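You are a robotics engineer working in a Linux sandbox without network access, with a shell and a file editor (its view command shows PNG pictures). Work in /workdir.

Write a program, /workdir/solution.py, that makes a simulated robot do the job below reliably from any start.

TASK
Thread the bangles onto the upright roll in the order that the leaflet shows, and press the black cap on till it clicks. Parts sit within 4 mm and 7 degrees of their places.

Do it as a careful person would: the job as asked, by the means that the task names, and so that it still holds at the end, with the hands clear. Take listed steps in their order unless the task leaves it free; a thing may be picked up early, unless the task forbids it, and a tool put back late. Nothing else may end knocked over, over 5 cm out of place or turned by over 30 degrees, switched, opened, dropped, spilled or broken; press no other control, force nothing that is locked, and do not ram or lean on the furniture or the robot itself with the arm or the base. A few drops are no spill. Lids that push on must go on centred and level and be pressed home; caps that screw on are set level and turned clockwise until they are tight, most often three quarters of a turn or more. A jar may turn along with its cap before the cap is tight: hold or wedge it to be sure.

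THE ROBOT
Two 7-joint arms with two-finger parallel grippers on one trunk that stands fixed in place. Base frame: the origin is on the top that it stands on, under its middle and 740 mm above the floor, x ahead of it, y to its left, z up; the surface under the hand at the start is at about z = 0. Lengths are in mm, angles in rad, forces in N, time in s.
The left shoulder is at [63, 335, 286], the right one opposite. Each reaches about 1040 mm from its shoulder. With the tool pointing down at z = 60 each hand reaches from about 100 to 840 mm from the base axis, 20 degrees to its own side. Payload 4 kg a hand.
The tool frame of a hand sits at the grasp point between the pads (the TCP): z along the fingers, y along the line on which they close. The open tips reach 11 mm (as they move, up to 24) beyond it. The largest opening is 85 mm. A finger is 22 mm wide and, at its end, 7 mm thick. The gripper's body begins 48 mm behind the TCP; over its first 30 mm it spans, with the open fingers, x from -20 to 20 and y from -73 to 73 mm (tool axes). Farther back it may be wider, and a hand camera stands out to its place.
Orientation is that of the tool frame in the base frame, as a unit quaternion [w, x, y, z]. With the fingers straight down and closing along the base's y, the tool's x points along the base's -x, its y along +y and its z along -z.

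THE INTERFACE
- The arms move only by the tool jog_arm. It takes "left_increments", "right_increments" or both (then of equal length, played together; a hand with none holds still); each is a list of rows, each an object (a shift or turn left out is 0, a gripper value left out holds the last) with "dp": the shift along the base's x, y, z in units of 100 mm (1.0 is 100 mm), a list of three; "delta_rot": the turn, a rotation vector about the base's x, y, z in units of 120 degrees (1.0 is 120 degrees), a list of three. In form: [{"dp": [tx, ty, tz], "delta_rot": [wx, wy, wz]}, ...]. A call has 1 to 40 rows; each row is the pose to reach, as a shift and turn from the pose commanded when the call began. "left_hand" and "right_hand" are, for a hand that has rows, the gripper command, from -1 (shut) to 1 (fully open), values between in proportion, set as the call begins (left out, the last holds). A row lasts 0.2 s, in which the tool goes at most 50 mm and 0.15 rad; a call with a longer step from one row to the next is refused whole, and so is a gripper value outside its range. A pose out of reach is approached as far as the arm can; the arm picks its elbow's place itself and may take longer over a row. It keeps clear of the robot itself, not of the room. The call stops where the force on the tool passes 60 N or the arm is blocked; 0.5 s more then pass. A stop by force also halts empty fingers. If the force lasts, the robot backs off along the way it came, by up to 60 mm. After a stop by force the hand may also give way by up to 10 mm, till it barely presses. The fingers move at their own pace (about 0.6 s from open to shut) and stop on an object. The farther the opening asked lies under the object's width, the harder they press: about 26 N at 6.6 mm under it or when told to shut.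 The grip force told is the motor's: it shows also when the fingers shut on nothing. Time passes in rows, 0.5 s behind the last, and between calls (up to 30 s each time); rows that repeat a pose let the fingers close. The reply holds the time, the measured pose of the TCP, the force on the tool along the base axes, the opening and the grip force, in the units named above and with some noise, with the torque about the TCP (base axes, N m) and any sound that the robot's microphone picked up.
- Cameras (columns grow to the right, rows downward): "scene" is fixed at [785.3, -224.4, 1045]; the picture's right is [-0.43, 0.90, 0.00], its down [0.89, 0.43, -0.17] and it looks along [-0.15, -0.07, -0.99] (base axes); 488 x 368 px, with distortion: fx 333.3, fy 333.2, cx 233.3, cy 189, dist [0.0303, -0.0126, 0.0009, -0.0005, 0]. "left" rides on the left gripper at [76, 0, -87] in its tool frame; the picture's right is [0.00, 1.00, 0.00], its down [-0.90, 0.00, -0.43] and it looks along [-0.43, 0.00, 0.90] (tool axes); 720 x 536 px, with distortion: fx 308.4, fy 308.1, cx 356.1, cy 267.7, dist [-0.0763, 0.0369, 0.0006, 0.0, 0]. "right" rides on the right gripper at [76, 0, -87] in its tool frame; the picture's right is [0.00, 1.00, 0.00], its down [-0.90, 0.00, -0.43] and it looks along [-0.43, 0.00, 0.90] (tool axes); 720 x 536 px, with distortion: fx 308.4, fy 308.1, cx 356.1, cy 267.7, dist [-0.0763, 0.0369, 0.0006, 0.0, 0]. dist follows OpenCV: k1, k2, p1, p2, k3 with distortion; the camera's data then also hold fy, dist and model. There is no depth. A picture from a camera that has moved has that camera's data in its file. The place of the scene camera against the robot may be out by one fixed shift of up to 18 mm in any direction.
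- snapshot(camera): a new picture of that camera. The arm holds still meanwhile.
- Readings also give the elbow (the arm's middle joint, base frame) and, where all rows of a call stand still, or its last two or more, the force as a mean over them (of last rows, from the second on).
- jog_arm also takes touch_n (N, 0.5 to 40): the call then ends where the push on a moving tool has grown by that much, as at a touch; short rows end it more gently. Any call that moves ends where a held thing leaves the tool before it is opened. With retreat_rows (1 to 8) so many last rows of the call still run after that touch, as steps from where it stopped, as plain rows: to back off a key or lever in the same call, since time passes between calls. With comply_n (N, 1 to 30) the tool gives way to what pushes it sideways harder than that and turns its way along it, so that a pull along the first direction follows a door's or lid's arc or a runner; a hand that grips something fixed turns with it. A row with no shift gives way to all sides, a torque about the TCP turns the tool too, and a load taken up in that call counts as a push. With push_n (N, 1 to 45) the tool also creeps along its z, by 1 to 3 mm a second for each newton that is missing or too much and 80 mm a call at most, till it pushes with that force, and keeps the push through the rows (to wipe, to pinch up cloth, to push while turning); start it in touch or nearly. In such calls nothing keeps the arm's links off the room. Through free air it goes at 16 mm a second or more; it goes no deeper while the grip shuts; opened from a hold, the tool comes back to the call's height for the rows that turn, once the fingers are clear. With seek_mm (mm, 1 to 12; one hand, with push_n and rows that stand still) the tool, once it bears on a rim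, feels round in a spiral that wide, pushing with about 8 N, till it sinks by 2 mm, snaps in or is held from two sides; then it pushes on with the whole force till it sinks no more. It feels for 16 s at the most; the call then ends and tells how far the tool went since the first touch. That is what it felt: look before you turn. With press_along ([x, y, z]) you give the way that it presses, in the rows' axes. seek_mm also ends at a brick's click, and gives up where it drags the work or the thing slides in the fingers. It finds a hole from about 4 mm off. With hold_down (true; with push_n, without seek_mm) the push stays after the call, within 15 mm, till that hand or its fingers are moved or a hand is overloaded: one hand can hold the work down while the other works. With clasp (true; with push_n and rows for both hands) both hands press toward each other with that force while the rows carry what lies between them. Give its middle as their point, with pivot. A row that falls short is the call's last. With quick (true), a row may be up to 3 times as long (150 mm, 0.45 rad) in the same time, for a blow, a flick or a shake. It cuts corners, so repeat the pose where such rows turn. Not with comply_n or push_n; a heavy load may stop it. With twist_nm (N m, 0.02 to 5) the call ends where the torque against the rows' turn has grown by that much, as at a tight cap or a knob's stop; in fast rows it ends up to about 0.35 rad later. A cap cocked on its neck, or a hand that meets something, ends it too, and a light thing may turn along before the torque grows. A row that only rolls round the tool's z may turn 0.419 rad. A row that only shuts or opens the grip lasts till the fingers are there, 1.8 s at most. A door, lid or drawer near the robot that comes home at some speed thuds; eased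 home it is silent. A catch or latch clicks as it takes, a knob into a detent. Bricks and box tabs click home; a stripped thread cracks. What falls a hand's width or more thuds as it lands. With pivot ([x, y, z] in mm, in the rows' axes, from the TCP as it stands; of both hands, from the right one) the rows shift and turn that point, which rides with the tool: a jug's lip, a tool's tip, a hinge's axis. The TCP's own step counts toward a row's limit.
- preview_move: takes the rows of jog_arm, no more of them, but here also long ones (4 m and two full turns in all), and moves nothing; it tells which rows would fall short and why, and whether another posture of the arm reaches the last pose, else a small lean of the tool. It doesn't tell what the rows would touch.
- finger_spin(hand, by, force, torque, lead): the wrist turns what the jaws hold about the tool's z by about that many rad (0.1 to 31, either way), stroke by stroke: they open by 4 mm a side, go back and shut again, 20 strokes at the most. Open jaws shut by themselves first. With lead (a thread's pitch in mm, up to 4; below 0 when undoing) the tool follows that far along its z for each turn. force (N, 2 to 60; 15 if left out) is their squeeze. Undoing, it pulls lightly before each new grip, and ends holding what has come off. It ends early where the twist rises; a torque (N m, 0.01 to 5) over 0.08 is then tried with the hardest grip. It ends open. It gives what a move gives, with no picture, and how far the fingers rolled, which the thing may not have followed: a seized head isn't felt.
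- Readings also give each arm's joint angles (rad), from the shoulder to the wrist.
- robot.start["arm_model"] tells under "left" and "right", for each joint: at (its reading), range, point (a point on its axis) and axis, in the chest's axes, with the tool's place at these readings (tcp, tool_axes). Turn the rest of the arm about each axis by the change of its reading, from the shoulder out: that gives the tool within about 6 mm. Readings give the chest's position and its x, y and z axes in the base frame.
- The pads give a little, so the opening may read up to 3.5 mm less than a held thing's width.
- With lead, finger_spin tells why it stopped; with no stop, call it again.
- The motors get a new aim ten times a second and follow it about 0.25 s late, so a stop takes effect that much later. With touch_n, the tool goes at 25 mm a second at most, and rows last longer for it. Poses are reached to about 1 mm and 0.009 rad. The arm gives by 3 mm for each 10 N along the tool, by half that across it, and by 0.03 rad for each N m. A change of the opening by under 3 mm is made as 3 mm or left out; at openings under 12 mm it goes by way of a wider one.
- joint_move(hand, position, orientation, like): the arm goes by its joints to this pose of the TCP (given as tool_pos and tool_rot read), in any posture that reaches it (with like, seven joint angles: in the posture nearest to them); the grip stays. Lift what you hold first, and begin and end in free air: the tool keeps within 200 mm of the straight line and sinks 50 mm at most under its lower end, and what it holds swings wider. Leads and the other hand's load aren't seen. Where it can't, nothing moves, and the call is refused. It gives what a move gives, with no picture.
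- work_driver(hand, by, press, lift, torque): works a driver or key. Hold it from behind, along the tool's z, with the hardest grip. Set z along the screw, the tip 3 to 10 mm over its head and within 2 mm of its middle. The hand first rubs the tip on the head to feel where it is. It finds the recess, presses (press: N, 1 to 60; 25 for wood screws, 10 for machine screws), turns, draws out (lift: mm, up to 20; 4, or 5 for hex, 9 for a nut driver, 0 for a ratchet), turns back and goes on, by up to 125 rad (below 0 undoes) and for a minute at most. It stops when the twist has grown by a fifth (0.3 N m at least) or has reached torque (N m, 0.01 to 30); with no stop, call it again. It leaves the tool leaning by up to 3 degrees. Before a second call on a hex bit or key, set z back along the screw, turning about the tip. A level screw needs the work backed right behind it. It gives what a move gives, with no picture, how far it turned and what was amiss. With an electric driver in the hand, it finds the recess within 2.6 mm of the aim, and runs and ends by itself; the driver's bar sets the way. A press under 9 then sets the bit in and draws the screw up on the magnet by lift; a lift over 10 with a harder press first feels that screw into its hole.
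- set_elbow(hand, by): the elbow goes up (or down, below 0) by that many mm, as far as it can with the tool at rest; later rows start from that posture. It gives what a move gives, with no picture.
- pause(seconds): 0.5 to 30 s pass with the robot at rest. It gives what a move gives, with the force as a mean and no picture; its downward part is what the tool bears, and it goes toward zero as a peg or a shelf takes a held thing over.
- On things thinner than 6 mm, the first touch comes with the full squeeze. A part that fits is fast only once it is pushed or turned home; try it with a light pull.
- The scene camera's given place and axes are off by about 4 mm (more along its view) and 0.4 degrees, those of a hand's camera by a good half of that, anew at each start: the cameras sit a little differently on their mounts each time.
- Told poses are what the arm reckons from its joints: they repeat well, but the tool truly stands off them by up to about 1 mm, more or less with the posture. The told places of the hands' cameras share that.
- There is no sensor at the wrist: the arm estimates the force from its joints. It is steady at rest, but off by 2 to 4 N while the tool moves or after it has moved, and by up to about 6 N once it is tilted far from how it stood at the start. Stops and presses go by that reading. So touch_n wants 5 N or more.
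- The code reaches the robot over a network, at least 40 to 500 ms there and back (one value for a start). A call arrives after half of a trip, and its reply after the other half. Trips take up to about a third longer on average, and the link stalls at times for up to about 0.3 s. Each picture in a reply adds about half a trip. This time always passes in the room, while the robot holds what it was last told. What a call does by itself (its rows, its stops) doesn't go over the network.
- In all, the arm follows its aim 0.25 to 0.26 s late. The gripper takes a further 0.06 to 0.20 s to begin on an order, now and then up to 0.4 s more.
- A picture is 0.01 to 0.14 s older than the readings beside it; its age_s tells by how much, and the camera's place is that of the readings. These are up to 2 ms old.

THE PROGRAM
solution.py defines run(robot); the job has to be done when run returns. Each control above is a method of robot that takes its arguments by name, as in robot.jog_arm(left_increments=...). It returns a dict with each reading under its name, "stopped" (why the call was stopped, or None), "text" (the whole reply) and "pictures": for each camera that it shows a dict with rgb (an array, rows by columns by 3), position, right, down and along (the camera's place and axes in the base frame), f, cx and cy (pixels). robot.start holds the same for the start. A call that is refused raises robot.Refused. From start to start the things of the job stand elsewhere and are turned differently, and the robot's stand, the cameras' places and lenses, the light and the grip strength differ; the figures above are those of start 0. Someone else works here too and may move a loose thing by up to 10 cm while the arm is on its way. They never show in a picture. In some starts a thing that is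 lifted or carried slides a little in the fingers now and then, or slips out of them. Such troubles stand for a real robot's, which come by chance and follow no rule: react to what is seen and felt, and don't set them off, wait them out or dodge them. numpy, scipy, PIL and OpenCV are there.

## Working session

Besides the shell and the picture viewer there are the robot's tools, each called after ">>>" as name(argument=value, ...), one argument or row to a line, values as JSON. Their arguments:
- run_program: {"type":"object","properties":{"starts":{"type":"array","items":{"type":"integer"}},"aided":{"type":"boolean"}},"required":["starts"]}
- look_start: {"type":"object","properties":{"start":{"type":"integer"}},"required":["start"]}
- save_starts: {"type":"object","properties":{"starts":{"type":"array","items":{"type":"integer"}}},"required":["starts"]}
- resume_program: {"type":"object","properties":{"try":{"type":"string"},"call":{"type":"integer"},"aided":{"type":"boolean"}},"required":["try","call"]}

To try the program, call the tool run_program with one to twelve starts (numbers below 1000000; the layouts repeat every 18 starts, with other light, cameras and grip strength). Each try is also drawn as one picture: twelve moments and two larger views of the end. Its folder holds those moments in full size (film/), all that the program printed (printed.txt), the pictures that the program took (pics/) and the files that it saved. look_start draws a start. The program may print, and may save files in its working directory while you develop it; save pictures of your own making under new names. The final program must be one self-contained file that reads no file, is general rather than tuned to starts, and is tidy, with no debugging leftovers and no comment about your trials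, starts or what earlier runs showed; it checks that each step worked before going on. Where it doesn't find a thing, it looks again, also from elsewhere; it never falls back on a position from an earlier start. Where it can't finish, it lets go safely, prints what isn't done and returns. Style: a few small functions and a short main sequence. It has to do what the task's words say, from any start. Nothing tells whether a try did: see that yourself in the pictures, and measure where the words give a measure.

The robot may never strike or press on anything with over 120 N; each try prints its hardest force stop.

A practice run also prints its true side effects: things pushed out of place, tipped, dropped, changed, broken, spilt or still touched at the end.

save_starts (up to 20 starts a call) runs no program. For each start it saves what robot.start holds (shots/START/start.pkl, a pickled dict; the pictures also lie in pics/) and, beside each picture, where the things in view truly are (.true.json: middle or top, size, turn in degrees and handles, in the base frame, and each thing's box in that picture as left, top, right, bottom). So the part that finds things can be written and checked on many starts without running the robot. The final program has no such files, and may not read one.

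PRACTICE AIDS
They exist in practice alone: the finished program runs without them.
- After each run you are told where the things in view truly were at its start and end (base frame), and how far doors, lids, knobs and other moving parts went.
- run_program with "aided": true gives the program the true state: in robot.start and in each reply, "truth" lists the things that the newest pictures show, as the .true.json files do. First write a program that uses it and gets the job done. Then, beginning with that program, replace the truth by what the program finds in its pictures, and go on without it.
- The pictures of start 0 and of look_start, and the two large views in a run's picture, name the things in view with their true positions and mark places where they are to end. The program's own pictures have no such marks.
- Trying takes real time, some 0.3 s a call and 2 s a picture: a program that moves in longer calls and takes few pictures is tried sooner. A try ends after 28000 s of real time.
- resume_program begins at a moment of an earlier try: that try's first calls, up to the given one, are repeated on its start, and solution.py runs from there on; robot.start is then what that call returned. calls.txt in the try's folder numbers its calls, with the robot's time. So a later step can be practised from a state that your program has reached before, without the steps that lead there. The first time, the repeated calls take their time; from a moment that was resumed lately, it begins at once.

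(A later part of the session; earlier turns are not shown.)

```bash
cd /workdir && cat build.sh && wc -l dev/motion.py dev/vision.py dev/job.py && cat dev/job.py
```

```text
#!/bin/sh
# build.sh dev|final
cd /workdir
if [ "$1" = dev ]; then cat dev/motion.py dev/vision.py dev/job.py dev/logger.py > solution.py; else cat dev/motion.py dev/vision.py dev/job.py > solution.py; fi
python3 -m py_compile solution.py && wc -l solution.py
  183 dev/motion.py
  287 dev/vision.py
  407 dev/job.py
  877 total


# ---------------------------------------------------------------- what lies where

LOOKOUTS = [Pose(np.array([x, y, 330.0]), np.radians(head), np.radians(tilt)) for x, y, head, tilt in (
    (500, -370, 0, 0), (400, -250, 40, -5), (560, -200, 60, 15), (720, -380, 0, 25), (640, -520, -60, 15), (520, -400, -90, 0),
    (560, -650, -50, 10), (700, -620, -20, 30), (780, -480, 0, 35), (620, -330, 0, 5), (420, -120, 60, 15), (360, -300, 0, -15))]
DOUBT = 1.2                     # so much evidence for or against a kind settles it


class Unfinished(Exception):
    pass


class Part:
    """A loose bangle or the cap, with the evidence for its kind and where each picture showed it."""

    def __init__(self):
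        self.lie, self.votes, self.sightings = None, np.zeros(len(SHAPES)), []

    @property
    def top(self):
        return self.lie.top

    def doubt(self, kind):
        """By how much the best other kind leads over this one."""
        votes = dict(zip(SHAPES, self.votes))
        return -votes.pop(kind) + max(votes.values())

    def sight(self, view, found):
        """Takes in a new sighting; older evidence is capped, so that a close look can overrule it."""
        self.votes = np.maximum(self.votes - self.votes.max(), -2) + colour_votes(view, found)
        shape = SHAPES[min(SHAPES, key=self.doubt)]
        self.lie = found if found.shape == shape else fit([view], shape, view.behind(found.top, shape.height), (1, 1, 0))
        self.sightings.append((view.showing(None), view.project(self.top)))


class Bench:
    """What the robot knows of the roll, the leaflet, the loose parts and its own camera."""

    def __init__(self, arm):
        self.arm, self.error = arm, np.zeros(6)
        self.roll, self.stack, self.leaflet = None, FOOT, None
        self.parts, self.spots, self.failed = [], [], []            # spots: known bare table; failed: places and heads

    def others(self, lie):
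        return [part for part in self.parts if lie is None or np.linalg.norm((part.top - lie.top)[:2]) > 20]

    def obstacles(self, but=None, roll=True):
        bodies = [post(part.top, 27, part.top[2]) for part in self.others(but)] + [1e4 * UP]
        if self.leaflet is not None:
            bodies.append(on_sheet(self.leaflet, SHEET))
        if self.roll is not None and roll:
            bodies += [post(self.roll, BASE.radius, BASE.height), post(self.roll, 28, *np.arange(FOOT, 170, 10))]
        return cKDTree(np.vstack(bodies))

    def look(self, pose=None):
        if pose:
            self.arm.travel(in_reach(pose), self.obstacles())
        return View(self.arm.robot.snapshot(camera="right")["pictures"]["right"], self.arm.width, self.error)

    def note_roll(self, view):
        """Takes the roll's place from the picture; false if it does not show. At a new place it must show well."""
        base = roll_in(view.without(on_sheet(self.leaflet, SHEET)))
        if base and (base.score > 0.45 or self.roll is not None and np.linalg.norm(base.top - self.roll) < 120):
            self.roll = base.top
            return True
        return False

    def note(self, view):
        """Takes in all that the picture shows, forgets what is plainly gone, and gives the parts seen."""
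        self.note_roll(view)
        view = view.without(on_sheet(self.leaflet, SHEET), *([] if self.roll is None else [post(self.roll, 31, FOOT, ROLL_TOP + 8)]))
        plain = [part for part in self.parts if unit(view.eye - part.top)[2] > 0.75
                 and np.isfinite(view.sample(post(part.top, 34, part.top[2]))).all()]
        seen = []
        for found in parts_in(view, [part.lie for part in plain]):
            known = [part for part in self.parts if part not in seen and np.linalg.norm((part.top - found.top)[:2]) < 16]
            seen.append(known[0] if known else Part())
            seen[-1].sight(view, found)
        self.parts = seen + [part for part in self.parts if part not in seen + plain]
        return seen

    def calibrate(self):
        """Finds how the camera sits on its mount, so that all sightings of each part agree."""
        parts = [part for part in self.parts if len(part.sightings) > 1]

        def misfit(x):
            tops = [part.top + (*shift, 0) for part, shift in zip(parts, x[6:].reshape(-1, 2))]
            return np.concatenate([x[:6] / 6] + [view.mount(x[:6]).project(top) - pixel
                                                 for part, top in zip(parts, tops) for view, pixel in part.sightings])
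        self.error = least_squares(misfit, np.r_[self.error, np.zeros(2 * len(parts))], loss="soft_l1", f_scale=0.7, max_nfev=15).x[:6]

    def survey(self):
        """Finds the leaflet, the roll and the parts."""
        views = []
        for poses in (LOOKOUTS[:6], LOOKOUTS[6:]):
            views += [self.look(pose) for pose in poses]
            stand, mark = find_leaflet(views)
            if mark > 0.25:
                break
        else:
            raise Unfinished("the leaflet was not found")
        self.leaflet = stand
        for view in views:
            self.note(view)
        self.calibrate()
        self.spots = [part.top * (1, 1, 0) for part in self.parts if len(part.sightings) > 1]
        if self.roll is None:
            self.find_roll()

    def seek(self, place, found):
        """Looks from ever farther round a place until found(view) holds."""
        above = Pose(np.array([place[0], place[1], 290.0]), bearing(place), 0.0)
        for pose in [above] + sorted(LOOKOUTS, key=lambda pose: np.linalg.norm(pose.pos - place)):
            if found(self.look(pose)):
                return True
        return False

    def find_roll(self):
        if not self.seek(self.arm.pose.pos, self.note_roll):
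            raise Unfinished("the roll was not found")

    def failures(self, lie):
        return [head for place, head in self.failed if np.linalg.norm((place - lie.top)[:2]) < 20]

    def grasp_for(self, lie):
        return plan_grasp(lie.foot, lie.normal, self.obstacles(but=lie), self.failures(lie))

    def likeliest(self, kind, doubt=DOUBT, tries=4):
        """The part within reach that is most surely of that kind, if any may be."""
        parts = [part for part in self.parts if part.doubt(kind) < doubt and len(self.failures(part.lie)) < tries]
        return next((part for part in sorted(parts, key=lambda part: part.doubt(kind)) if self.grasp_for(part.lie)), None)

    def find(self, kind):
        """The likeliest part of that kind; where none shows from anywhere, another one that may hide it."""
        if not self.likeliest(kind):
            self.seek(self.arm.pose.pos, lambda view: self.note(view) and self.likeliest(kind))
        part = self.likeliest(kind) or self.likeliest(kind, doubt=9, tries=1)
        if not part:
            raise Unfinished(f"no {kind} part within reach was found")
        return part

    def slanting_look(self):
        """A view of the roll from the side, in which its place has just been checked."""
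        for _ in range(3):
            roll = self.roll
            pose = best_head(lambda head: Pose(roll + (CRUISE - roll[2]) * UP + 75 * flat(head), head, -0.3), roll, self.obstacles())
            view = self.look(pose)
            self.note(view)
            if not self.note_roll(view):
                self.find_roll()
            elif np.linalg.norm(self.roll - roll) < 15:
                return view
        raise Unfinished("the roll could not be seen from the side")


# ---------------------------------------------------------------- the job

def read_leaflet(bench, places):
    """The kinds of part in the order of the leaflet's steps, or None; its first step only shows the roll."""
    head, views = bench.leaflet[2] - np.pi / 2, []
    for along, before, height in places:
        foot = on_sheet(bench.leaflet, np.array([[along, 0]]))[0]
        views.append(bench.look(Pose(foot + before * flat(head) + height * UP, head, -0.5)))
    bench.leaflet, _ = refine_leaflet(views, bench.leaflet, 4)
    order = [read_step(views, bench.leaflet, callout) for callout in CALLOUTS[1:]]
    return order if all(order) and order.count("cap") == 1 and order[-1] == "cap" else None


def study(bench):
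    """Looks round the table and reads the leaflet, from nearer if need be."""
    places = [(-20, 50, 300), (115, 50, 300), (-100, -5, 250), (20, -5, 250), (140, -5, 250)]
    for count in (2, 5):
        bench.survey()
        order = read_leaflet(bench, places[:count])
        if order:
            return order
    raise Unfinished("the leaflet could not be read")


def hover(bench, part):
    """Brings the open fingers close over a part, checking it from higher up first; gives the view from there, or None."""
    arm = bench.arm
    arm.travel(in_reach(at_height(bench.grasp_for(part.lie), CRUISE)), bench.obstacles(), OPEN)
    grasp = part in bench.note(bench.look()) and bench.grasp_for(part.lie)
    if grasp and arm.go(in_reach(at_height(grasp, CRUISE)), rest=0) and arm.go(shifted(grasp, 40 * UP), touch_n=12):
        return bench.look()


def take(bench, lie):
    """Grips the part under the hand; gives its fit in tool axes, or None."""
    arm = bench.arm
    grasp = gripping(lie.foot, arm.pose.head, arm.pose.tilt)
    arm.go(at_height(grasp, arm.pose.pos[2]), rest=0)
    arm.go(grasp, touch_n=7)
    if arm.pose.pos[2] < grasp.pos[2] + 3:
        arm.grip(GRIP)
    if arm.holds:
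        bench.parts = bench.others(lie)
        return in_tool_axes(arm, lie)


def in_tool_axes(arm, lie):
    return lie._replace(top=arm.rot.T @ (lie.top - arm.pose.pos), normal=arm.rot.T @ lie.normal)


def in_base_axes(arm, held):
    return held._replace(top=arm.pose.pos + arm.rot @ held.top, normal=arm.rot @ held.normal)


def holding(held, foot, head):
    """The pose that holds the part level with the middle of its underside at that place."""
    tilt = np.arctan2(held.normal[0], -held.normal[2])
    return Pose(foot - axes(head, tilt) @ held.foot, head, tilt)


def let_go(arm):
    arm.grip(OPEN)
    arm.go(in_reach(at_height(arm.pose, max(CRUISE, arm.pose.pos[2] + 20))))


def set_down(bench, held):
    """Lays the held part on a free place of the table."""
    arm, obstacles = bench.arm, bench.obstacles()
    spots = [spot for spot in bench.spots if obstacles.query(spot + 8 * UP)[0] > 42]
    for spot in sorted(spots, key=lambda spot: np.linalg.norm(spot - bench.roll)):
        pose = best_head(lambda head: holding(held, spot, head), spot, obstacles)
        if pose:
            arm.travel(shifted(pose, 30 * UP), obstacles)
            break
    else:
        pose = at_height(arm.pose, TIP)
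    arm.go(pose, touch_n=7)
    let_go(arm)
    bench.note(bench.look())


def lay_flat(bench, leaning):
    """Moves a bangle that leans on something to a free place."""
    grasp = bench.grasp_for(leaning)
    held = grasp and bench.arm.travel(shifted(grasp, 40 * UP), bench.obstacles()) and take(bench, leaning)
    if held:
        set_down(bench, held)


def turn_over(bench, cap):
    """Turns the cap over beside the roll by two quarter turns, between which it stands on its edge."""
    arm, held = bench.arm, take(bench, cap)
    if not held:
        return
    head = bearing(bench.roll) + 0.27 * np.sign(bearing(bench.roll) - bearing(bench.leaflet))
    spot = SHOULDER * (1, 1, 0) + 555 * flat(head)

    def pinching(out, height, tilt):
        return Pose(spot + out * flat(head) + height * UP - axes(head, tilt) @ (0, 0, 16), head, tilt)
    laying = holding(held, spot, head)
    high = at_height(laying, CRUISE)
    if not (arm.travel(in_reach(high), bench.obstacles()) and arm.go(high) and arm.go(shifted(laying, 30 * UP))):
        return
    arm.go(laying, touch_n=7)
    arm.grip(OPEN)
    for tilt, out, height, width in ((-0.42, 0, 9.6, GRIP), (1.18, 0, 24, OPEN), (-0.42, 7, 28, GRIP), (1.15, 7, 13, OPEN)):
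        arm.go(pinching(out, 45, arm.pose.tilt), rest=0)
        arm.go(pinching(out, 45, tilt))
        arm.go(pinching(out, height, tilt), step=2, touch_n=7)
        arm.grip(width)
        if width == GRIP and not arm.holds:
            return
    arm.go(pinching(0, 45, arm.pose.tilt), rest=0)
    arm.go(pinching(0, 90, 0.0))


def pick(bench, kind):
    """Grips a part of that kind and gives its fit in tool axes; None if that failed or it first had to be laid right."""
    part = bench.find(kind)
    view = hover(bench, part)
    bench.failed.append((part.top, bench.arm.pose.head))
    if view:
        there = part in bench.note(view)
        if part.lie.shape != CAP and (leaning := leaning_near(view, part.lie)):
            lay_flat(bench, leaning)
        elif part.lie.shape == CAP and (upturned := upturned_near(view, part.lie)):
            turn_over(bench, upturned)
        elif there and part.doubt(kind) < -DOUBT and (held := take(bench, part.lie)):
            return held
    let_go(bench.arm)


def in_hand(bench, view, held):
    """The held part's fit as the picture shows it, or None if it is askew or not to be made out."""
    arm, bare = bench.arm, View(view.told, np.inf, bench.error)
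    guess = in_base_axes(arm, held._replace(top=held.top * (1, 0, 1)))
    found = in_tool_axes(arm, fit([bare], held.shape, guess.top, (2.5, 0.7, 5), (0.05, 0.03), guess.normal, arm.rot))
    return found if found.score > 0.27 and abs(found.normal[1]) < 0.1 else None


def sees_roll(bench, view, held):
    """Takes the roll's place from a picture in which the held part hides some of it."""
    lie = in_base_axes(bench.arm, held)
    return bench.note_roll(view.without(np.vstack([face + 31 * spokes(lie.normal) for face in (lie.top, lie.foot)])))


def thread(bench, held):
    """Lines the held part up over the roll, lowers it and lets it go; it is kept in hand where that fails."""
    arm, sought = bench.arm, False

    def over(height):
        foot = np.array([*bench.roll[:2], height])
        return best_head(lambda head: holding(held, foot, head), foot, bench.obstacles(roll=False))
    for _ in range(8):
        pose = over(ROLL_TOP + 30)
        if not pose or not arm.travel(pose, bench.obstacles(roll=False)) or not arm.holds:
            return
        view = bench.look()
        held = in_hand(bench, view, held)
        if not held:
            return
        sought = not sees_roll(bench, view, held) and not sought
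        pose = over(ROLL_TOP + 8)
        if sought:
            bench.find_roll()
        elif pose and np.linalg.norm((pose.pos - arm.pose.pos)[:2]) < 6 and lower(bench, held, pose):
            return let_go(arm)


def lower(bench, held, start):
    """Takes the held part down the roll as far as stack and palm allow; false if it is not on it."""
    arm, roll = bench.arm, bench.roll
    above = start.pos[2] - ROLL_TOP - 8                                  # the TCP over the part's underside
    tips = TIP * np.cos(start.tilt) + 11 * abs(np.sin(start.tilt))
    palm = 44 * np.cos(start.tilt) - 20 * abs(np.sin(start.tilt))
    rest, entered = (ROLL_TOP - 10, ROLL_TOP - 4) if held.shape == CAP else (bench.stack + 2, ROLL_TOP - 13)
    if arm.go(start):
        arm.go(at_height(start, max(rest + above, bench.stack + 2 + tips, ROLL_TOP + 4 - palm)), touch_n=7)
    if arm.holds and arm.pose.pos[2] - above < entered:
        sees_roll(bench, bench.look(), held)
        if np.linalg.norm(bench.roll - roll) < 10:
            return True
    if arm.holds:
        arm.go(at_height(arm.pose, start.pos[2] + 10))
    return False


def is_on(bench, kind):
    """Whether the part sits on the roll, on top of the others."""
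    view = bench.slanting_look()
    if kind == "cap":
        return capped(view, bench.roll)
    return stack_top(view, bench.roll) > bench.stack + SHAPES[kind].height / 2


def put_on(bench, kind):
    bench.failed = []
    for _ in range(20):
        held = pick(bench, kind)
        if not held:
            continue
        try:
            thread(bench, held)
        finally:
            if bench.arm.holds:
                set_down(bench, held)
        if is_on(bench, kind):
            bench.stack += SHAPES[kind].height
            return
    raise Unfinished(f"the {kind} part did not go on")


def press_cap(bench):
    """Presses the cap's middle with shut fingers, a little harder each time, until it clicks."""
    arm = bench.arm
    for _ in range(6):
        roll = bench.roll
        pose = best_head(lambda head: Pose(np.array([*roll[:2], CRUISE]), head, 0.0), roll, bench.obstacles(roll=False))
        arm.travel(pose, bench.obstacles(), 0)
        if not bench.note_roll(bench.look()):
            bench.find_roll()
        if np.linalg.norm(bench.roll - roll) > 3:
            continue
        idle = arm.now["right_force"][2]
        arm.go(at_height(pose, ROLL_TOP + TIP), touch_n=7)
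        while not arm.clicked and arm.now["right_force"][2] - idle < 46 and arm.pose.pos[2] > ROLL_TOP + TIP + 1:
            arm.go(shifted(arm.pose, -2.5 * UP), rest=2)
        arm.go(shifted(pose, 15 * UP))
        arm.grip(OPEN)
        if not is_on(bench, "cap"):
            put_on(bench, "cap")
        elif arm.clicked:
            return
    raise Unfinished("the cap did not click")


def run(robot):
    arm = Arm(robot)
    bench, left = Bench(arm), ["all bangles", "cap"]
    try:
        get_ready(arm)
        left = study(bench)
        while left:
            put_on(bench, left[0])
            left.pop(0)
        press_cap(bench)
        print("Done: the bangles are on in the leaflet's order, and the cap has clicked.")
    except (Unfinished, robot.Refused) as trouble:
        print(f"Not done: {trouble}. Still to go on: {', '.join(left) or 'nothing, but the cap is not pressed home'}.")
    arm.travel(LOOKOUTS[0], bench.obstacles())
```

```bash
cd /workdir && cat dev/vision.py
```

```text
# ---------------------------------------------------------------- seeing

Shape = namedtuple("Shape", "bore radius height")
THIN, WIDE, WIDEST = Shape(25, 28, 8), Shape(25, 28, 14), Shape(25, 28, 20)
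CAP, CUP, BASE = Shape(0, 28, 12), Shape(24, 28, 13), Shape(0, 62, 14)       # the cap, the cap upside down, the roll's base
SHAPES = {"red": THIN, "green": THIN, "yellow": THIN, "white": THIN, "blue": WIDE, "pink": WIDEST, "cap": CAP}
COLOURS = {"red": (1.0, -0.05), "green": (-0.5, -0.72), "yellow": (0.19, -1.2),      # log of R/G and B/G over the table's
           "white": (-0.04, 0.11), "blue": (-0.22, 0.68), "pink": (0.55, 0.38)}
RIM = np.array([0.06, -0.25])                        # the golden rim's tint, into which a narrow wall blurs
FOOT, ROLL_TOP = 20.0, 161.0                         # where the roll's shaft begins and ends
AROUND = np.linspace(0, 2 * np.pi, 48, endpoint=False)


class Fit(namedtuple("Fit", "top normal shape score")):
    """How a part lies: the middle and the axis of its upper face, its shape, and how well that fits a picture."""

    @property
    def foot(self):
        return self.top - self.shape.height * self.normal


class View:
    """A picture in log colours that can be sampled at points in space; what the hand hides reads as NaN."""

    def __init__(self, picture, opening, error):
        self.told, self.image = picture, np.log(cv2.GaussianBlur(picture["rgb"].astype(np.float32), (0, 0), 0.6) + 12)
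        v, u = np.indices(self.image.shape[:2])
        x, y = (u - picture["cx"]) / picture["f"], (v - picture["cy"]) / picture["f"]
        self.image[(y > 0.1) & (abs(x) > 0.0039 * opening) | (y > 0.56)] = np.nan
        self.mount(error)

    def mount(self, error):
        """Corrects the told camera pose by a shift (mm) and a turn (mrad) in the camera's own axes."""
        told = np.column_stack([self.told[name] for name in ("right", "down", "along")])
        self.eye = self.told["position"] + told @ error[:3]
        self.axes = told @ Rotation.from_rotvec(error[3:] / 1000).as_matrix()
        return self

    def project(self, points):
        x, y, z = np.moveaxis((points - self.eye) @ self.axes, -1, 0)
        x, y = x / np.maximum(z, 1), y / np.maximum(z, 1)
        r2, (k1, k2, p1, p2, k3), c = np.minimum(x * x + y * y, 4), self.told["dist"], self.told
        gain = 1 + r2 * (k1 + r2 * (k2 + r2 * k3))
        return np.stack([c["cx"] + c["f"] * (x * gain + 2 * p1 * x * y + p2 * (r2 + 2 * x * x)),
                         c["cy"] + c["fy"] * (y * gain + 2 * p2 * x * y + p1 * (r2 + 2 * y * y))], -1)

    def sample(self, points):
        uv = self.project(points).astype(np.float32).reshape(-1, points.shape[-2], 2)
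        return cv2.remap(self.image, uv, None, cv2.INTER_LINEAR, borderValue=[np.nan] * 3).reshape(points.shape)

    def pixel(self, point):
        """Size of a pixel at that point, in mm."""
        return (point - self.eye) @ self.axes[:, 2] / self.told["f"]

    def behind(self, point, height):
        """The point at that height on the same line of sight."""
        return self.eye + (point - self.eye) * (self.eye[2] - height) / (self.eye[2] - point[2])

    def showing(self, image):
        other = copy.copy(self)
        other.image = image
        return other

    def without(self, *bodies):
        """A copy with these convex bodies, given by points, blanked."""
        image = self.image.copy()
        for points in bodies:
            points = points[unit(points - self.eye) @ self.axes[:, 2] > 0.45]
            if len(points):
                cv2.fillConvexPoly(image, cv2.convexHull(self.project(points).astype(np.int32)), [np.nan] * 3)
        return self.showing(image)


def unit(v):
    return v / np.linalg.norm(v, axis=-1, keepdims=True)


def post(place, radius, *heights):
    """Level circles one above the other."""
    return np.vstack([(place[0], place[1], z) + radius * flat(AROUND) for z in heights])


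def spokes(normal):
    u = unit(np.cross(normal, [0.6, 0.8, 0.0]))
    return flat(AROUND)[:, :2] @ np.stack([u, np.cross(normal, u)], -2)


def chroma(colour):
    return colour[..., [0, 2]] - colour[..., [1]]


def edges(view, shape, tops, normals, reach):
    """Mean contrast across the visible edges of a part, from 0 to 1, for many poses at once."""
    out, tops, (bore, radius, height) = spokes(normals), tops[:, None], shape
    towards = np.sum((view.eye - tops) * out, -1)
    lines = [(radius, height - 0.7, towards > radius), (radius, 0.3, towards <= radius)]
    if bore:
        lines += [(radius, 0.7, towards > radius), (bore, 0.5, towards < np.inf), (bore, height - 0.3, towards < bore)]
    total = count = 0
    for r, depth, shown in lines:
        inside, outside = (view.sample(tops - depth * normals[:, None] + (r + by) * out) for by in (-reach, reach))
        light = (outside - inside).mean(-1)
        step = np.linalg.norm(outside - inside - 0.6 * light[..., None], axis=-1) if bore else light.clip(-0.1)
        shown = shown & np.isfinite(step)
        total, count = total + np.where(shown, step / (abs(step) + 0.35), 0).sum(1), count + shown.sum(1)
    return total / np.maximum(count, len(AROUND) * (1.4 if bore else 0.45))


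def search(score, spread, crowd):
    """Maximises score(candidates, coarseness) round zero by drawing ever tighter crowds round the best."""
    rng, best, cover = np.random.default_rng(0), np.zeros(len(spread)), np.diag(np.square(spread, dtype=float))
    for k in range(12):
        tried = np.vstack([best, rng.multivariate_normal(best, cover, crowd * (3 if k == 0 else 1))])
        marks = score(tried, max(0, 1 - k / 6))
        elite = tried[np.argsort(-marks)[:5 + crowd // 30]]
        best, cover = elite[0], 0.15 * cover + (elite - elite[0]).T @ (elite - elite[0]) / len(elite)
    return best, marks.max()


def fit(views, shape, top, spread, lean=(0, 0), normal=UP, frame=np.eye(3)):
    """The best fitting pose of a part; spread and lean limit the search along the frame's axes."""
    def poses(p):
        return top + p[:, :3] @ frame.T, unit(normal + p[:, 3:] @ frame[:, :2].T)

    def score(p, coarse):
        reach = 0.45 + 1.1 * coarse if shape.bore else 1 + 2.5 * coarse
        return np.mean([edges(view, shape, *poses(p), max(reach, 0.9 * view.pixel(top))) for view in views], 0)
    free = np.r_[spread, lean]
    best, mark = search(score, free, 3 * np.count_nonzero(free) ** 3 + 10)
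    return Fit(*(x[0] for x in poses(best[None])), shape, mark)


def outlines(view, shape, least, apart=30):
    """Where the picture, laid flat at a part's height, shows a golden ring or a dark disc of its size."""
    pitch, line = (view.eye[2] - shape.height) / 220, np.arange(-260, 261)
    grid = pitch * np.dstack(np.meshgrid(line, line, [0])) + (*view.eye[:2], shape.height)
    if shape.bore:
        tone, taps = view.sample(grid) @ np.float32([7.5, 6.5, -8]), {26.5: 1, 22.5: -0.5, 30.5: -0.5}
    else:
        tone, taps = view.sample(grid).mean(-1), {shape.radius - 5: -2, shape.radius + 11: 2}
    pad = int(max(taps) / pitch) + 2
    tone, total, count = np.pad(tone, pad, constant_values=np.nan), 0, 0
    for out in flat(AROUND[::2]):
        corners = [pad + np.round(r * out / pitch).astype(int) for r in taps]
        step = np.tanh(sum(w * tone[y:y + len(line), x:x + len(line)] for w, (x, y, _) in zip(taps.values(), corners)))
        total, count = total + np.nan_to_num(step), count + np.isfinite(step)
    marks = cv2.GaussianBlur(total / np.maximum(count, 16), (0, 0), (0.5 if shape.bore else 3) / pitch)
    peaks = (marks > least) & (marks == cv2.dilate(marks, np.ones((int(apart / pitch) | 1,) * 2, np.uint8)))
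    return grid[peaks], marks[peaks]


def colour_votes(view, part):
    """Evidence for each kind of part from its shape and its walls' tint: the wider they show, the more it counts."""
    top, shape, heights = part.top, part.shape, np.array([SHAPES[kind].height for kind in COLOURS])
    if not shape.bore:
        return np.r_[-9.0 + 0 * heights, 0]
    out = flat(AROUND)
    edge = top + np.where((view.eye - top) @ out.T > shape.radius, shape.radius, shape.bore)[:, None] * out
    seen = chroma(view.sample(edge - 0.55 * shape.height * UP) - np.nanmedian(view.sample(post(top, 40, 0)), 0))
    slant = np.where(np.isfinite(seen[:, 0]), abs(np.sum(unit(view.eye - edge) * out, -1)), 0)
    widest = np.argsort(slant)[-10:]
    pure = 1 - np.exp(-np.square(slant[widest[0]] * heights / view.pixel(top) / 3.8))
    expected = RIM + np.linspace(0.65, 1.3, 8)[:, None, None] * pure[:, None] * (list(COLOURS.values()) - RIM)
    misfit = np.square((np.median(np.nan_to_num(seen[widest]), 0) - expected) / 0.05).sum(-1).min(0)
    votes = -pure[0] * np.log1p(misfit) - 2 * ((heights == THIN.height) & (shape != THIN))
    return np.r_[votes - votes.max(), -9.0]


def parts_in(view, expected):
    """The bangles and the cap that lie flat in the picture; the expected ones count even if they show faintly."""
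    found, parts = [(0.6, fit([view], lie.shape, lie.top, (1.5, 1.5, 0))) for lie in expected], []
    for shape in (THIN, WIDE, WIDEST):
        found += [(mark, fit([view], shape, top, (1.5, 1.5, 0))) for top, mark in zip(*outlines(view, shape, 0.45))]
    found += [(0.55 * mark, fit([view], CAP, top, (4, 4, 0))) for top, mark in zip(*outlines(view, CAP, 0.72))]
    for weight, part in sorted(found, key=lambda item: -item[0] * item[1].score):
        if weight * part.score > 0.15 and all(np.linalg.norm(part.top - other.top) > 24 for other in parts):
            parts.append(part)
    return parts


def leaning_near(view, lie):
    """The fit of a bangle that rests on something, be it the one that was taken as level or one over it; or None."""
    def aside(top):
        return np.linalg.norm(view.behind(top, level.top[2]) - level.top)
    level = fit([view], lie.shape, lie.top, (1.5, 1.5, 0))
    sight, found = unit(view.eye - level.top), []
    frame = np.column_stack([*spokes(sight)[[0, 12]], sight])
    tops, marks = outlines(view, WIDE, 0.25, apart=8)
    for start in [level.top] + [top for top in tops[np.argsort(-marks)] if 5 < aside(top) < 55][:4]:
        free = max((fit([view], shape, view.behind(start, shape.height + 7), (2, 2, 4), (0.13, 0.13), frame=frame)
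                    for shape in (THIN, WIDE, WIDEST)), key=lambda free: free.score)
        enough = 0.33 if 9 < aside(free.top) < 50 else max(0.3, 1.12 * level.score)
        raised = 2.5 if free.normal[2] < 0.993 else 6
        if free.score > enough and free.normal[2] > 0.86 and raised < free.foot[2] < 20:
            found.append(free)
    return max(found, key=lambda free: free.score, default=None)


def upturned_near(view, lie):
    """The fit of the cap if it lies open side up, or None: its inner wall then shows as a dark groove within its rim."""
    cup = fit([view], CUP, view.behind(lie.top, CUP.height), (3, 3, 0))
    light = view.sample(cup.top + np.arange(15, 28, 0.5)[:, None, None] * flat(AROUND)).mean(-1)
    groove = (np.minimum(light[:-12], light[12:]) - light[6:-6]).max(0)
    return cup if cup.score > 0.2 and np.mean(groove > 0.11) > 0.35 else None


def roll_in(view):
    """The fit of the roll's base, or None."""
    fits = [fit([view.without(post(top, 31, FOOT, ROLL_TOP))], BASE, top, (5, 5, 0)) for top in outlines(view, BASE, 0.42)[0]]
    return max((base for base in fits if base.score > 0.33), key=lambda base: base.score, default=None)


def stack_top(view, roll):
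    """The height down to which the shaft is bare; takes a slanting view."""
    heights = np.arange(ROLL_TOP - 5, FOOT - 8, -0.5)
    near = np.arctan2(*(view.eye - roll)[1::-1]) + np.linspace(-0.7, 0.7, 15)
    tint = np.median(chroma(view.sample(roll * (1, 1, 0) + THIN.bore * flat(near) + heights[:, None, None] * UP)), 1)
    return heights[np.linalg.norm(tint - np.median(tint[:8], 0), axis=1) > 0.17].max(initial=FOOT)


def capped(view, roll):
    """Whether the roll's top is dark like its base, rather than light like the table."""
    top, base, table = (np.nanmedian(view.sample(post(roll, *ring))) for ring in ((15, ROLL_TOP + 3), (52, BASE.height), (70, 0)))
    return top < (base + table) / 2


# ---------------------------------------------------------------- the leaflet

LEAN = 0.52                                          # an A3 sheet that leans back; places on it are (right, up)
SHEET = np.dstack(np.meshgrid(np.linspace(-210, 210, 29), np.linspace(5, 302, 21))).reshape(-1, 2)
CALLOUTS = np.array([(-144 + 67 * (k % 6), 266 - 87.7 * (k // 6)) for k in range(15)])
INKS = {"red": (0.59, 0, -0.31), "green": (-0.31, -0.37, -0.32), "yellow": (0.17, -0.47, -0.23), "white": (0, 0, -0.13),
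        "blue": (-0.16, 0.55, -0.31), "pink": (0.6, 0.27, -0.19), "cap": (0, 0.05, -0.39)}        # tint and shade in print


def on_sheet(stand, places):
    """Points in space for places on the sheet; stand is the middle of its foot and its turn, or many such."""
    stand = np.asarray(stand)[..., None, :]
    slope = np.cos(LEAN) * UP + np.sin(LEAN) * flat(stand[..., 2] + np.pi / 2)
    return stand * (1, 1, 0) + places[:, :1] * flat(stand[..., 2]) + places[:, 1:] * slope


def mean_contrast(views, stands, inner, outer, feature):
    """Mean over all views of how much more of the feature shows at the inner places than at the outer ones."""
    steps = np.tanh([(view.sample(on_sheet(stands, inner)) - view.sample(on_sheet(stands, outer))) @ feature for view in views])
    return (np.nansum(steps, 0) / (np.isfinite(steps).sum(0) + 0.5)).mean(1)


def refine_leaflet(views, stand, spread):
    """Lines the sheet up by its paper and its callouts, both bluer than what lies beside them."""
    rim = np.array([(x, 5) for x in range(-195, 196, 30)] + [(x, y) for x in (-210, 210) for y in (20, 40, 60, 80)])
    inward = np.where(rim[:, 1:] == 5, (0, 1), -np.sign(rim) * (1, 0))
    boxes = np.vstack([CALLOUTS + (-15, 4), CALLOUTS + (-12, 6), CALLOUTS + (0, -7)])
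    paper = np.vstack([CALLOUTS + (-21, 4), CALLOUTS + (-25, 6), CALLOUTS + (4, -13)])

    def score(p, coarse):
        reach = (2 + 10 * coarse) * inward
        return np.mean([mean_contrast(views, stand + p, *pair, (-15, 0, 15)) for pair in ((rim + reach, rim - reach), (boxes, paper))], 0)
    best, mark = search(score, (spread, spread, spread / 300), 250)
    return stand + best, mark


def find_leaflet(views):
    """The stand of the sheet and how well it fits; it is first sought as a rectangle full of print."""
    def printed(view):
        detail = np.nan_to_num(abs(view.image - cv2.GaussianBlur(view.image, (0, 0), 2)))
        return view.showing(cv2.GaussianBlur(np.minimum(detail, 0.12), (0, 0), 7) + 0 * view.image)
    rim = np.array([(x, y) for x in range(-175, 176, 50) for y in (40, 240)] + [(x, y) for x in (-175, 175) for y in (90, 140, 190)])
    beyond = rim + np.where(abs(rim - (0, 140)) >= (175, 100), np.sign(rim - (0, 140)) * 85, 0)
    busy, middle = [printed(view) for view in views], np.array([450, -450, np.pi / 2])
    best, _ = search(lambda p, _: mean_contrast(busy, middle + p, rim, beyond, (10, 10, 10)), (250, 250, 1.2), 1500)
    return refine_leaflet(views, middle + best, 15)


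def read_step(views, stand, callout):
    """The kind of part that a step draws over its arrow, or None where that is hidden or unclear."""
    def ink(view, low):
        band = callout + [(x, y - low) for x in (-32, -30, -28, -19, -17, -15) for y in (-1, 0, 1)]
        paper = callout + [(x, y) for x in (-2, 4) for y in (-16, -24)]
        seen = np.subtract(*(np.median(view.sample(on_sheet(stand, places)), 0) for places in (band, paper)))
        return [*chroma(seen), 0.3 * seen.mean()]
    inks = np.array([ink(view, low) for view in views for low in range(35, 41)])
    inks = inks[np.isfinite(inks).all(1)]
    off = sorted((np.linalg.norm(inks - printed, axis=1).min(initial=9), kind) for kind, printed in INKS.items())
    return off[0][1] if off[0][0] < min(0.15, 0.7 * off[1][0]) else None
```

```bash
cd /workdir && cat dev/motion.py; cat dev/logger.py; cat dev/h_slip.py
```

```text
import copy
from collections import namedtuple

import cv2
import numpy as np
from scipy.optimize import least_squares
from scipy.spatial import cKDTree
from scipy.spatial.transform import Rotation

UP = np.array([0.0, 0.0, 1.0])
SHOULDER = np.array([62.0, -335.0, 286.0])
UPPER_ARM, FOREARM, WRIST_TO_TCP = 421.0, 314.0, 310.0
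TIP = 20.0                      # finger tips beyond the TCP when they hold a part
CRUISE = 215.0                  # the least height for going across: over the roll, wherever it stands
OPEN, GRIP = 69.0, 46.0         # openings round a part and for holding it
HAND = np.array([               # spheres (x, y, z, radius) round the hand, in tool axes
    (0, 38, 8, 11), (0, -38, 8, 11), (0, 42, -14, 16), (0, -42, -14, 16),
    (0, 50, -40, 22), (0, -50, -40, 22), (0, 48, -66, 26), (0, -48, -66, 26),
    (0, 0, -90, 42), (76, 0, -98, 34), (0, 0, -140, 48), (0, 0, -200, 52), (0, 0, -260, 55)], float)

Pose = namedtuple("Pose", "pos head tilt")   # head: the camera's side; tilt: the fingers' lean to it


def flat(angle):
    return np.stack([np.cos(angle), np.sin(angle), 0 * angle], -1)


def bearing(point):
    return np.arctan2(point[1] - SHOULDER[1], point[0] - SHOULDER[0])


def axes(head, tilt):
    x = np.cos(tilt) * flat(head) + np.sin(tilt) * UP
    z = np.sin(tilt) * flat(head) - np.cos(tilt) * UP
    return np.column_stack([x, np.cross(z, x), z])


def posture(pose):
    """Wrist and elbow with the elbow straight up, or None where the arm would near a limit."""
    z = axes(pose.head, pose.tilt)[:, 2]
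    wrist = pose.pos - WRIST_TO_TCP * z
    span, out = np.linalg.norm(wrist - SHOULDER), flat(bearing(wrist))
    if not 285 < span < 715 or abs(pose.head - bearing(wrist)) > 2.2 or abs(pose.head) > 3:
        return None
    rise = np.arcsin((wrist[2] - SHOULDER[2]) / span) + np.arccos(
        (UPPER_ARM ** 2 + span ** 2 - FOREARM ** 2) / (2 * UPPER_ARM * span))
    elbow = SHOULDER + UPPER_ARM * (np.cos(rise) * out + np.sin(rise) * UP)
    bend, side = np.cross((wrist - elbow) / FOREARM, z), np.cross(UP, out)
    if rise > 1.7 or bend @ side < max(0.15, 0.6 * np.linalg.norm(bend)) or (wrist - elbow) @ z < -0.33 * FOREARM:
        return None
    return wrist, elbow


def clearance(pose, obstacles):
    """Least distance from hand and forearm to the obstacles; very low if the pose is out of reach."""
    joints = posture(pose)
    if joints is None:
        return -999.0
    centres = np.vstack([pose.pos + HAND[:, :3] @ axes(pose.head, pose.tilt).T, np.linspace(*joints, 5)])
    return (obstacles.query(centres)[0] - np.r_[HAND[:, 3], [56.0] * 5]).min()


def between(a, b, step=35.0):
    turn = abs(b.head - a.head) + abs(b.tilt - a.tilt)
    n = int(max(np.linalg.norm(b.pos - a.pos) / step, turn / 0.13)) + 1
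    return [Pose(*(p + (q - p) * k / n for p, q in zip(a, b))) for k in range(1, n + 1)]


def shifted(pose, by):
    return pose._replace(pos=pose.pos + by)


def at_height(pose, z):
    return shifted(pose, (z - pose.pos[2]) * UP)


def in_reach(pose):
    """The nearest pose at the same height that the arm takes with ease."""
    for by in sorted(range(-300, 301, 10), key=abs):
        near = shifted(pose, by * flat(bearing(pose.pos)))
        if posture(near):
            return near
    return pose


class Arm:
    """The right arm with its latest readings."""

    def __init__(self, robot):
        self.robot, self.now, self.clicked = robot, robot.start, False

    @property
    def rot(self):
        return Rotation.from_quat(np.roll(self.now["right_tool_rot"], -1)).as_matrix()

    @property
    def pose(self):
        r = self.rot
        return Pose(np.array(self.now["right_tool_pos"]), np.arctan2(r[0, 1], -r[1, 1]), np.arctan2(r[2, 0], -r[2, 2]))

    @property
    def width(self):
        return self.now["right_width"]

    @property
    def holds(self):
        return GRIP + 4 < self.width < OPEN - 6

    def follow(self, path, width=None, **options):
        """Plays the poses as rows; true if the arm went all the way."""
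        if width is not None:
            options["right_hand"] = width / 42.5 - 1
        for first in range(0, len(path), 40):
            here, back = self.pose.pos, self.rot.T
            rows = [{"dp": list((p.pos - here) / 100),
                     "delta_rot": list(Rotation.from_matrix(axes(p.head, p.tilt) @ back).as_rotvec(degrees=True) / 120)}
                    for p in path[first:first + 40]]
            self.now = self.robot.jog_arm(right_increments=rows, **options)
            self.clicked |= "snap" in self.now["text"]
            if self.now["stopped"] or "out of reach" in self.now["text"]:
                return False
        return True

    def go(self, goal, step=35.0, rest=1, **options):
        return self.follow(between(self.pose, goal, step) + [goal] * rest, **options)

    def grip(self, width):
        self.follow([self.pose] * 3, width)

    def travel(self, goal, obstacles, width=None):
        """Goes up, across and down, by the lowest way that stays clear of the obstacles."""
        start, best = self.pose, None
        need = min(35.0, clearance(start, obstacles) - 3, clearance(goal, obstacles) - 3)
        for height in np.arange(CRUISE, 420, 40):
            stops = [start] + [in_reach(at_height(p, max(height, p.pos[2]))) for p in (start, goal)] + [goal]
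            path = [in_reach(p) for a, b in zip(stops, stops[1:]) for p in between(a, b)][:-1] + [goal]
            room = min(clearance(p, obstacles) for p in path)
            if best is None or room > best[0]:
                best = room, path
            if room >= need:
                break
        path = [p for a, b in zip([start] + best[1], best[1]) for p in between(a, b, 45.0)]
        return self.follow(path + [goal], width)


def get_ready(arm):
    """Swings the left arm aside and brings the right one elbow up, its camera on the far side."""
    def rows(shift):
        return [{"dp": list(p / 100)} for p in np.linspace(0 * shift, shift, 13)[1:]]
    left, right = (np.array(arm.now[hand + "_tool_pos"]) for hand in ("left", "right"))
    arm.now = arm.robot.jog_arm(left_increments=rows((560, 300, 330) - left), right_increments=rows((390 - right[2]) * UP))
    arm.now = arm.robot.jog_arm(right_increments=rows((500, -370, 390) - arm.pose.pos))
    quat = np.roll(Rotation.from_matrix(axes(0.0, 0.0)).as_quat(), 1)
    arm.now = arm.robot.joint_move(hand="right", position=[500, -370, 390], orientation=list(quat),
                                   like=[-0.08, 0.3, 0, 1.15, 0, 1.7, 0.08])


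def gripping(foot, head, tilt):
    """The pose that takes a part by its sides, with the tips just over its foot."""
    aside = np.clip(-30 * tilt, -8, 8)
    lowest = 1.5 + 11 * abs(np.sin(tilt)) + aside * np.sin(tilt)
    return Pose(foot + lowest * UP - axes(head, tilt) @ (aside, 0, TIP), head, tilt)


def plan_grasp(foot, normal, obstacles, failed):
    """The plainest clear grip that is square to the part and unlike the failed ones; None if out of reach."""
    ways, best = [], (np.inf, None)
    for turn in np.radians(np.arange(-100, 101, 10)):
        head = bearing(foot) + turn
        cost = 0.12 * abs(turn) + 5 * abs(normal @ flat(head + np.pi / 2)) + sum(0.5 for other in failed if abs(other - head) < 0.4)
        ways += [(cost + abs(tilt), gripping(foot, head, tilt)) for tilt in np.radians(np.arange(-24, 49, 3))]
    for cost, pose in sorted(ways, key=lambda way: way[0]):
        if cost < best[0] and posture(pose) and posture(shifted(pose, 45 * UP)):
            room = min(clearance(shifted(pose, h * UP), obstacles) for h in (0, 20, 45))
            best = min(best, (cost + 0.05 * max(0, 12 - room), pose), key=lambda way: way[0])
    return best[1]


def best_head(pose_for, place, obstacles):
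    """Of the poses that pose_for gives for a head, the plainest clear one; None if there is none."""
    poses = [pose_for(bearing(place) + turn) for turn in sorted(np.radians(np.arange(-105, 106, 15)), key=abs)]
    pose = max(poses, key=lambda pose: min(clearance(pose, obstacles), 25))
    return pose if clearance(pose, obstacles) > 3 else None


# ---- dev only
import pickle, sys, functools, time as _time
np.set_printoptions(precision=1, suppress=True, linewidth=220)
_print=print; _f=open('dev.txt','w')
def dprint(*a,**k): _print(*a,**k,file=_f,flush=True)
def print(*a,**k): _print(*a,**k); dprint(*a,**k)
class Spy:
    def __init__(s,robot):
        s.r=robot; s.start=robot.start; s.Refused=robot.Refused; s.log=[]; s.n=0; s.pics=0; s.now=robot.start; s.truth=robot.start.get('truth')
    def __getattr__(s,name):
        def call(**kw):
            r=getattr(s.r,name)(**kw); s.n+=1
            if name=='snapshot':
                f=sys._getframe(2); tag=[]
                while f and len(tag)<3:
                    if f.f_code.co_name not in('w','<listcomp>'): tag.append(f.f_code.co_name)
                    f=f.f_back
                s.truth=r.get('truth'); s.pics+=1
                s.log.append(dict(n=s.n,tag=' '.join(tag),cam=kw['camera'],truth=s.truth,pos=s.now['right_tool_pos'],quat=s.now['right_tool_rot'],width=s.now['right_width'],kind=STATE.get('kind'),error=STATE['bench'].error if 'bench' in STATE else None))
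                dprint(f"  #{s.n} PIC {s.pics}",*tag)
            elif 'time' in r:
                s.now=r
                x=[l[:130] for l in r['text'].split('\n') if not l.startswith(('left_','right_','chest','time','right joints allow','left joints allow'))]
                dprint(f"  #{s.n} {name[:5]} t{r['time']}",np.array(r['right_tool_pos']),'F',np.array(r['right_force']),'w',r['right_width'],*(['!!']+x if x else []))
            return r
        return call
    def save(s): pickle.dump(s.log,open('log.pkl','wb'))
STATE={}
def _short(x):
    if isinstance(x,Fit): return f"Fit({x.top} n{100*x.normal} s{x.score:.2f})"
    if isinstance(x,Pose): return f"Pose({x.pos} h{np.degrees(x.head):.0f} t{np.degrees(x.tilt):.0f})"
    if isinstance(x,Part): return f"{min(SHAPES,key=x.doubt)}{x.top[:2].round()}m{-np.sort(x.votes-x.votes.max())[-2]:.1f}"
    if isinstance(x,list): return '['+' '.join(map(_short,x))+']'
    if isinstance(x,(View,Bench,Arm)): return ''
    return str(x)
def _truth(name,near):
    T=[t for t in STATE['R'].truth or [] if name in t['name']]
    if T:
        t=min(T,key=lambda t:np.linalg.norm(np.array(t['centre'])-near)); return np.array(t['centre']),t['tilt']
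def _trace(f,extra=None):
    @functools.wraps(f)
    def w(*a,**k):
        if isinstance(a[0],Bench): STATE['bench']=a[0]
        if f.__name__=='put_on': STATE['kind']=a[1]; dprint('=====',a[1])
        r=f(*a,**k); x=''
        if extra and STATE['R'].truth:
            try: x=extra(r,*a)
            except Exception as e: x=repr(e)
        dprint(f.__name__,'->',_short(r),x if x is not None else '')
        return r
    return w
def _x_roll(r,b,*a):
    t=_truth('bangle roll',b.roll); return f"roll {b.roll[:2]} err {(b.roll-t[0])[:2]}" if t else f"roll {b.roll[:2]} (not in truth)"
def _x_hand(r,b,v,h):
    k=STATE['kind']; c,tilt=_truth(k,b.arm.pose.pos); c=b.arm.rot.T@(c-b.arm.pose.pos); return f"true mid {c} tilt {tilt}"+(f" err {r.top-r.normal*(7 if k=='cap' else SHAPES[k].height/2)-c}" if r else '')
def _x_lie(r,v,p):
    p=r if isinstance(r,Fit) else p
    c,tilt=_truth('cap' if p.shape in (CAP,CUP) else 'bangle',p.top); return f"err {((p.top+p.foot)/2-c)} tilt {tilt}"
for _n,_x in dict(find_leaflet=None,read_leaflet=None,leaning_near=_x_lie,upturned_near=_x_lie,lay_flat=None,turn_over=None,pick=None,in_hand=_x_hand,set_down=None,lower=None,stack_top=None,is_on=None,put_on=None,press_cap=None).items():
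    if _n in globals(): globals()[_n]=_trace(globals()[_n],_x)
for _n,_x in dict(note=None,note_roll=_x_roll,find=None,find_roll=None,calibrate=lambda r,b:b.error).items():
    if hasattr(Bench,_n): setattr(Bench,_n,_trace(getattr(Bench,_n),_x))
_run=run
def run(robot):
    R=STATE['R']=Spy(robot)
    try: _run(R)
    except Exception:
        import traceback; print(traceback.format_exc()[-900:])
    finally: R.save()


_thread=thread; _rng=None; _n=[0]; _dropped=set()
def thread(bench, held):
    global _rng
    arm=bench.arm; key=bench.stack
    if _rng is None: _rng=np.random.default_rng(int(abs(arm.robot.start['right_tool_pos'][0])*10))
    rng=_rng
    if key in _dropped or (held.shape!=CAP and rng.random()>(0.8 if key==FOOT else 0.25)): _dropped.add(key); return _thread(bench,held)
    _dropped.add(key); mode=rng.choice(['low','high','base','high','nest']) if held.shape!=CAP and bench.parts else 'high'
    near=sorted((p.top for p in bench.parts if p.lie.shape!=CAP and np.linalg.norm(p.top-bench.roll)<330),key=lambda t:np.linalg.norm(t-bench.roll))[:5] or [s for s in bench.spots if np.linalg.norm(s-bench.roll)<200]
    if len(near)==0: return _thread(bench,held)
    under=near[rng.integers(len(near))]
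    if mode=='base': target=bench.roll+rng.uniform(72,84)*flat(rng.uniform(0,6.3))+12*UP
    elif mode=='high': target=under*(1,1,0)+rng.uniform(0,50)*flat(rng.uniform(0,6.3))+197*UP
    else: target=under+(rng.uniform(3,14) if mode=='nest' else rng.uniform(14,48))*flat(rng.uniform(0,6.3))+8*UP
    pose=best_head(lambda head: holding(held,target,head),target,bench.obstacles(but=Fit(under,UP,THIN,0)))
    if not pose: return _thread(bench,held)
    arm.travel(shifted(pose,20*UP),bench.obstacles()); arm.go(pose,touch_n=7); let_go(arm)
    View(arm.robot.snapshot(camera='right')['pictures']['right'],arm.width,bench.error)
    dprint('set_down STAGED',mode,target,[(t['name'][:12],t['centre'],t['tilt']) for t in arm.robot.truth or [] if np.linalg.norm((t['centre']-target)[:2])<(70 if mode!='high' else 300) and t['name']!='bangle roll' and (mode!='high' or STATE['kind'] in t['name'])])
```

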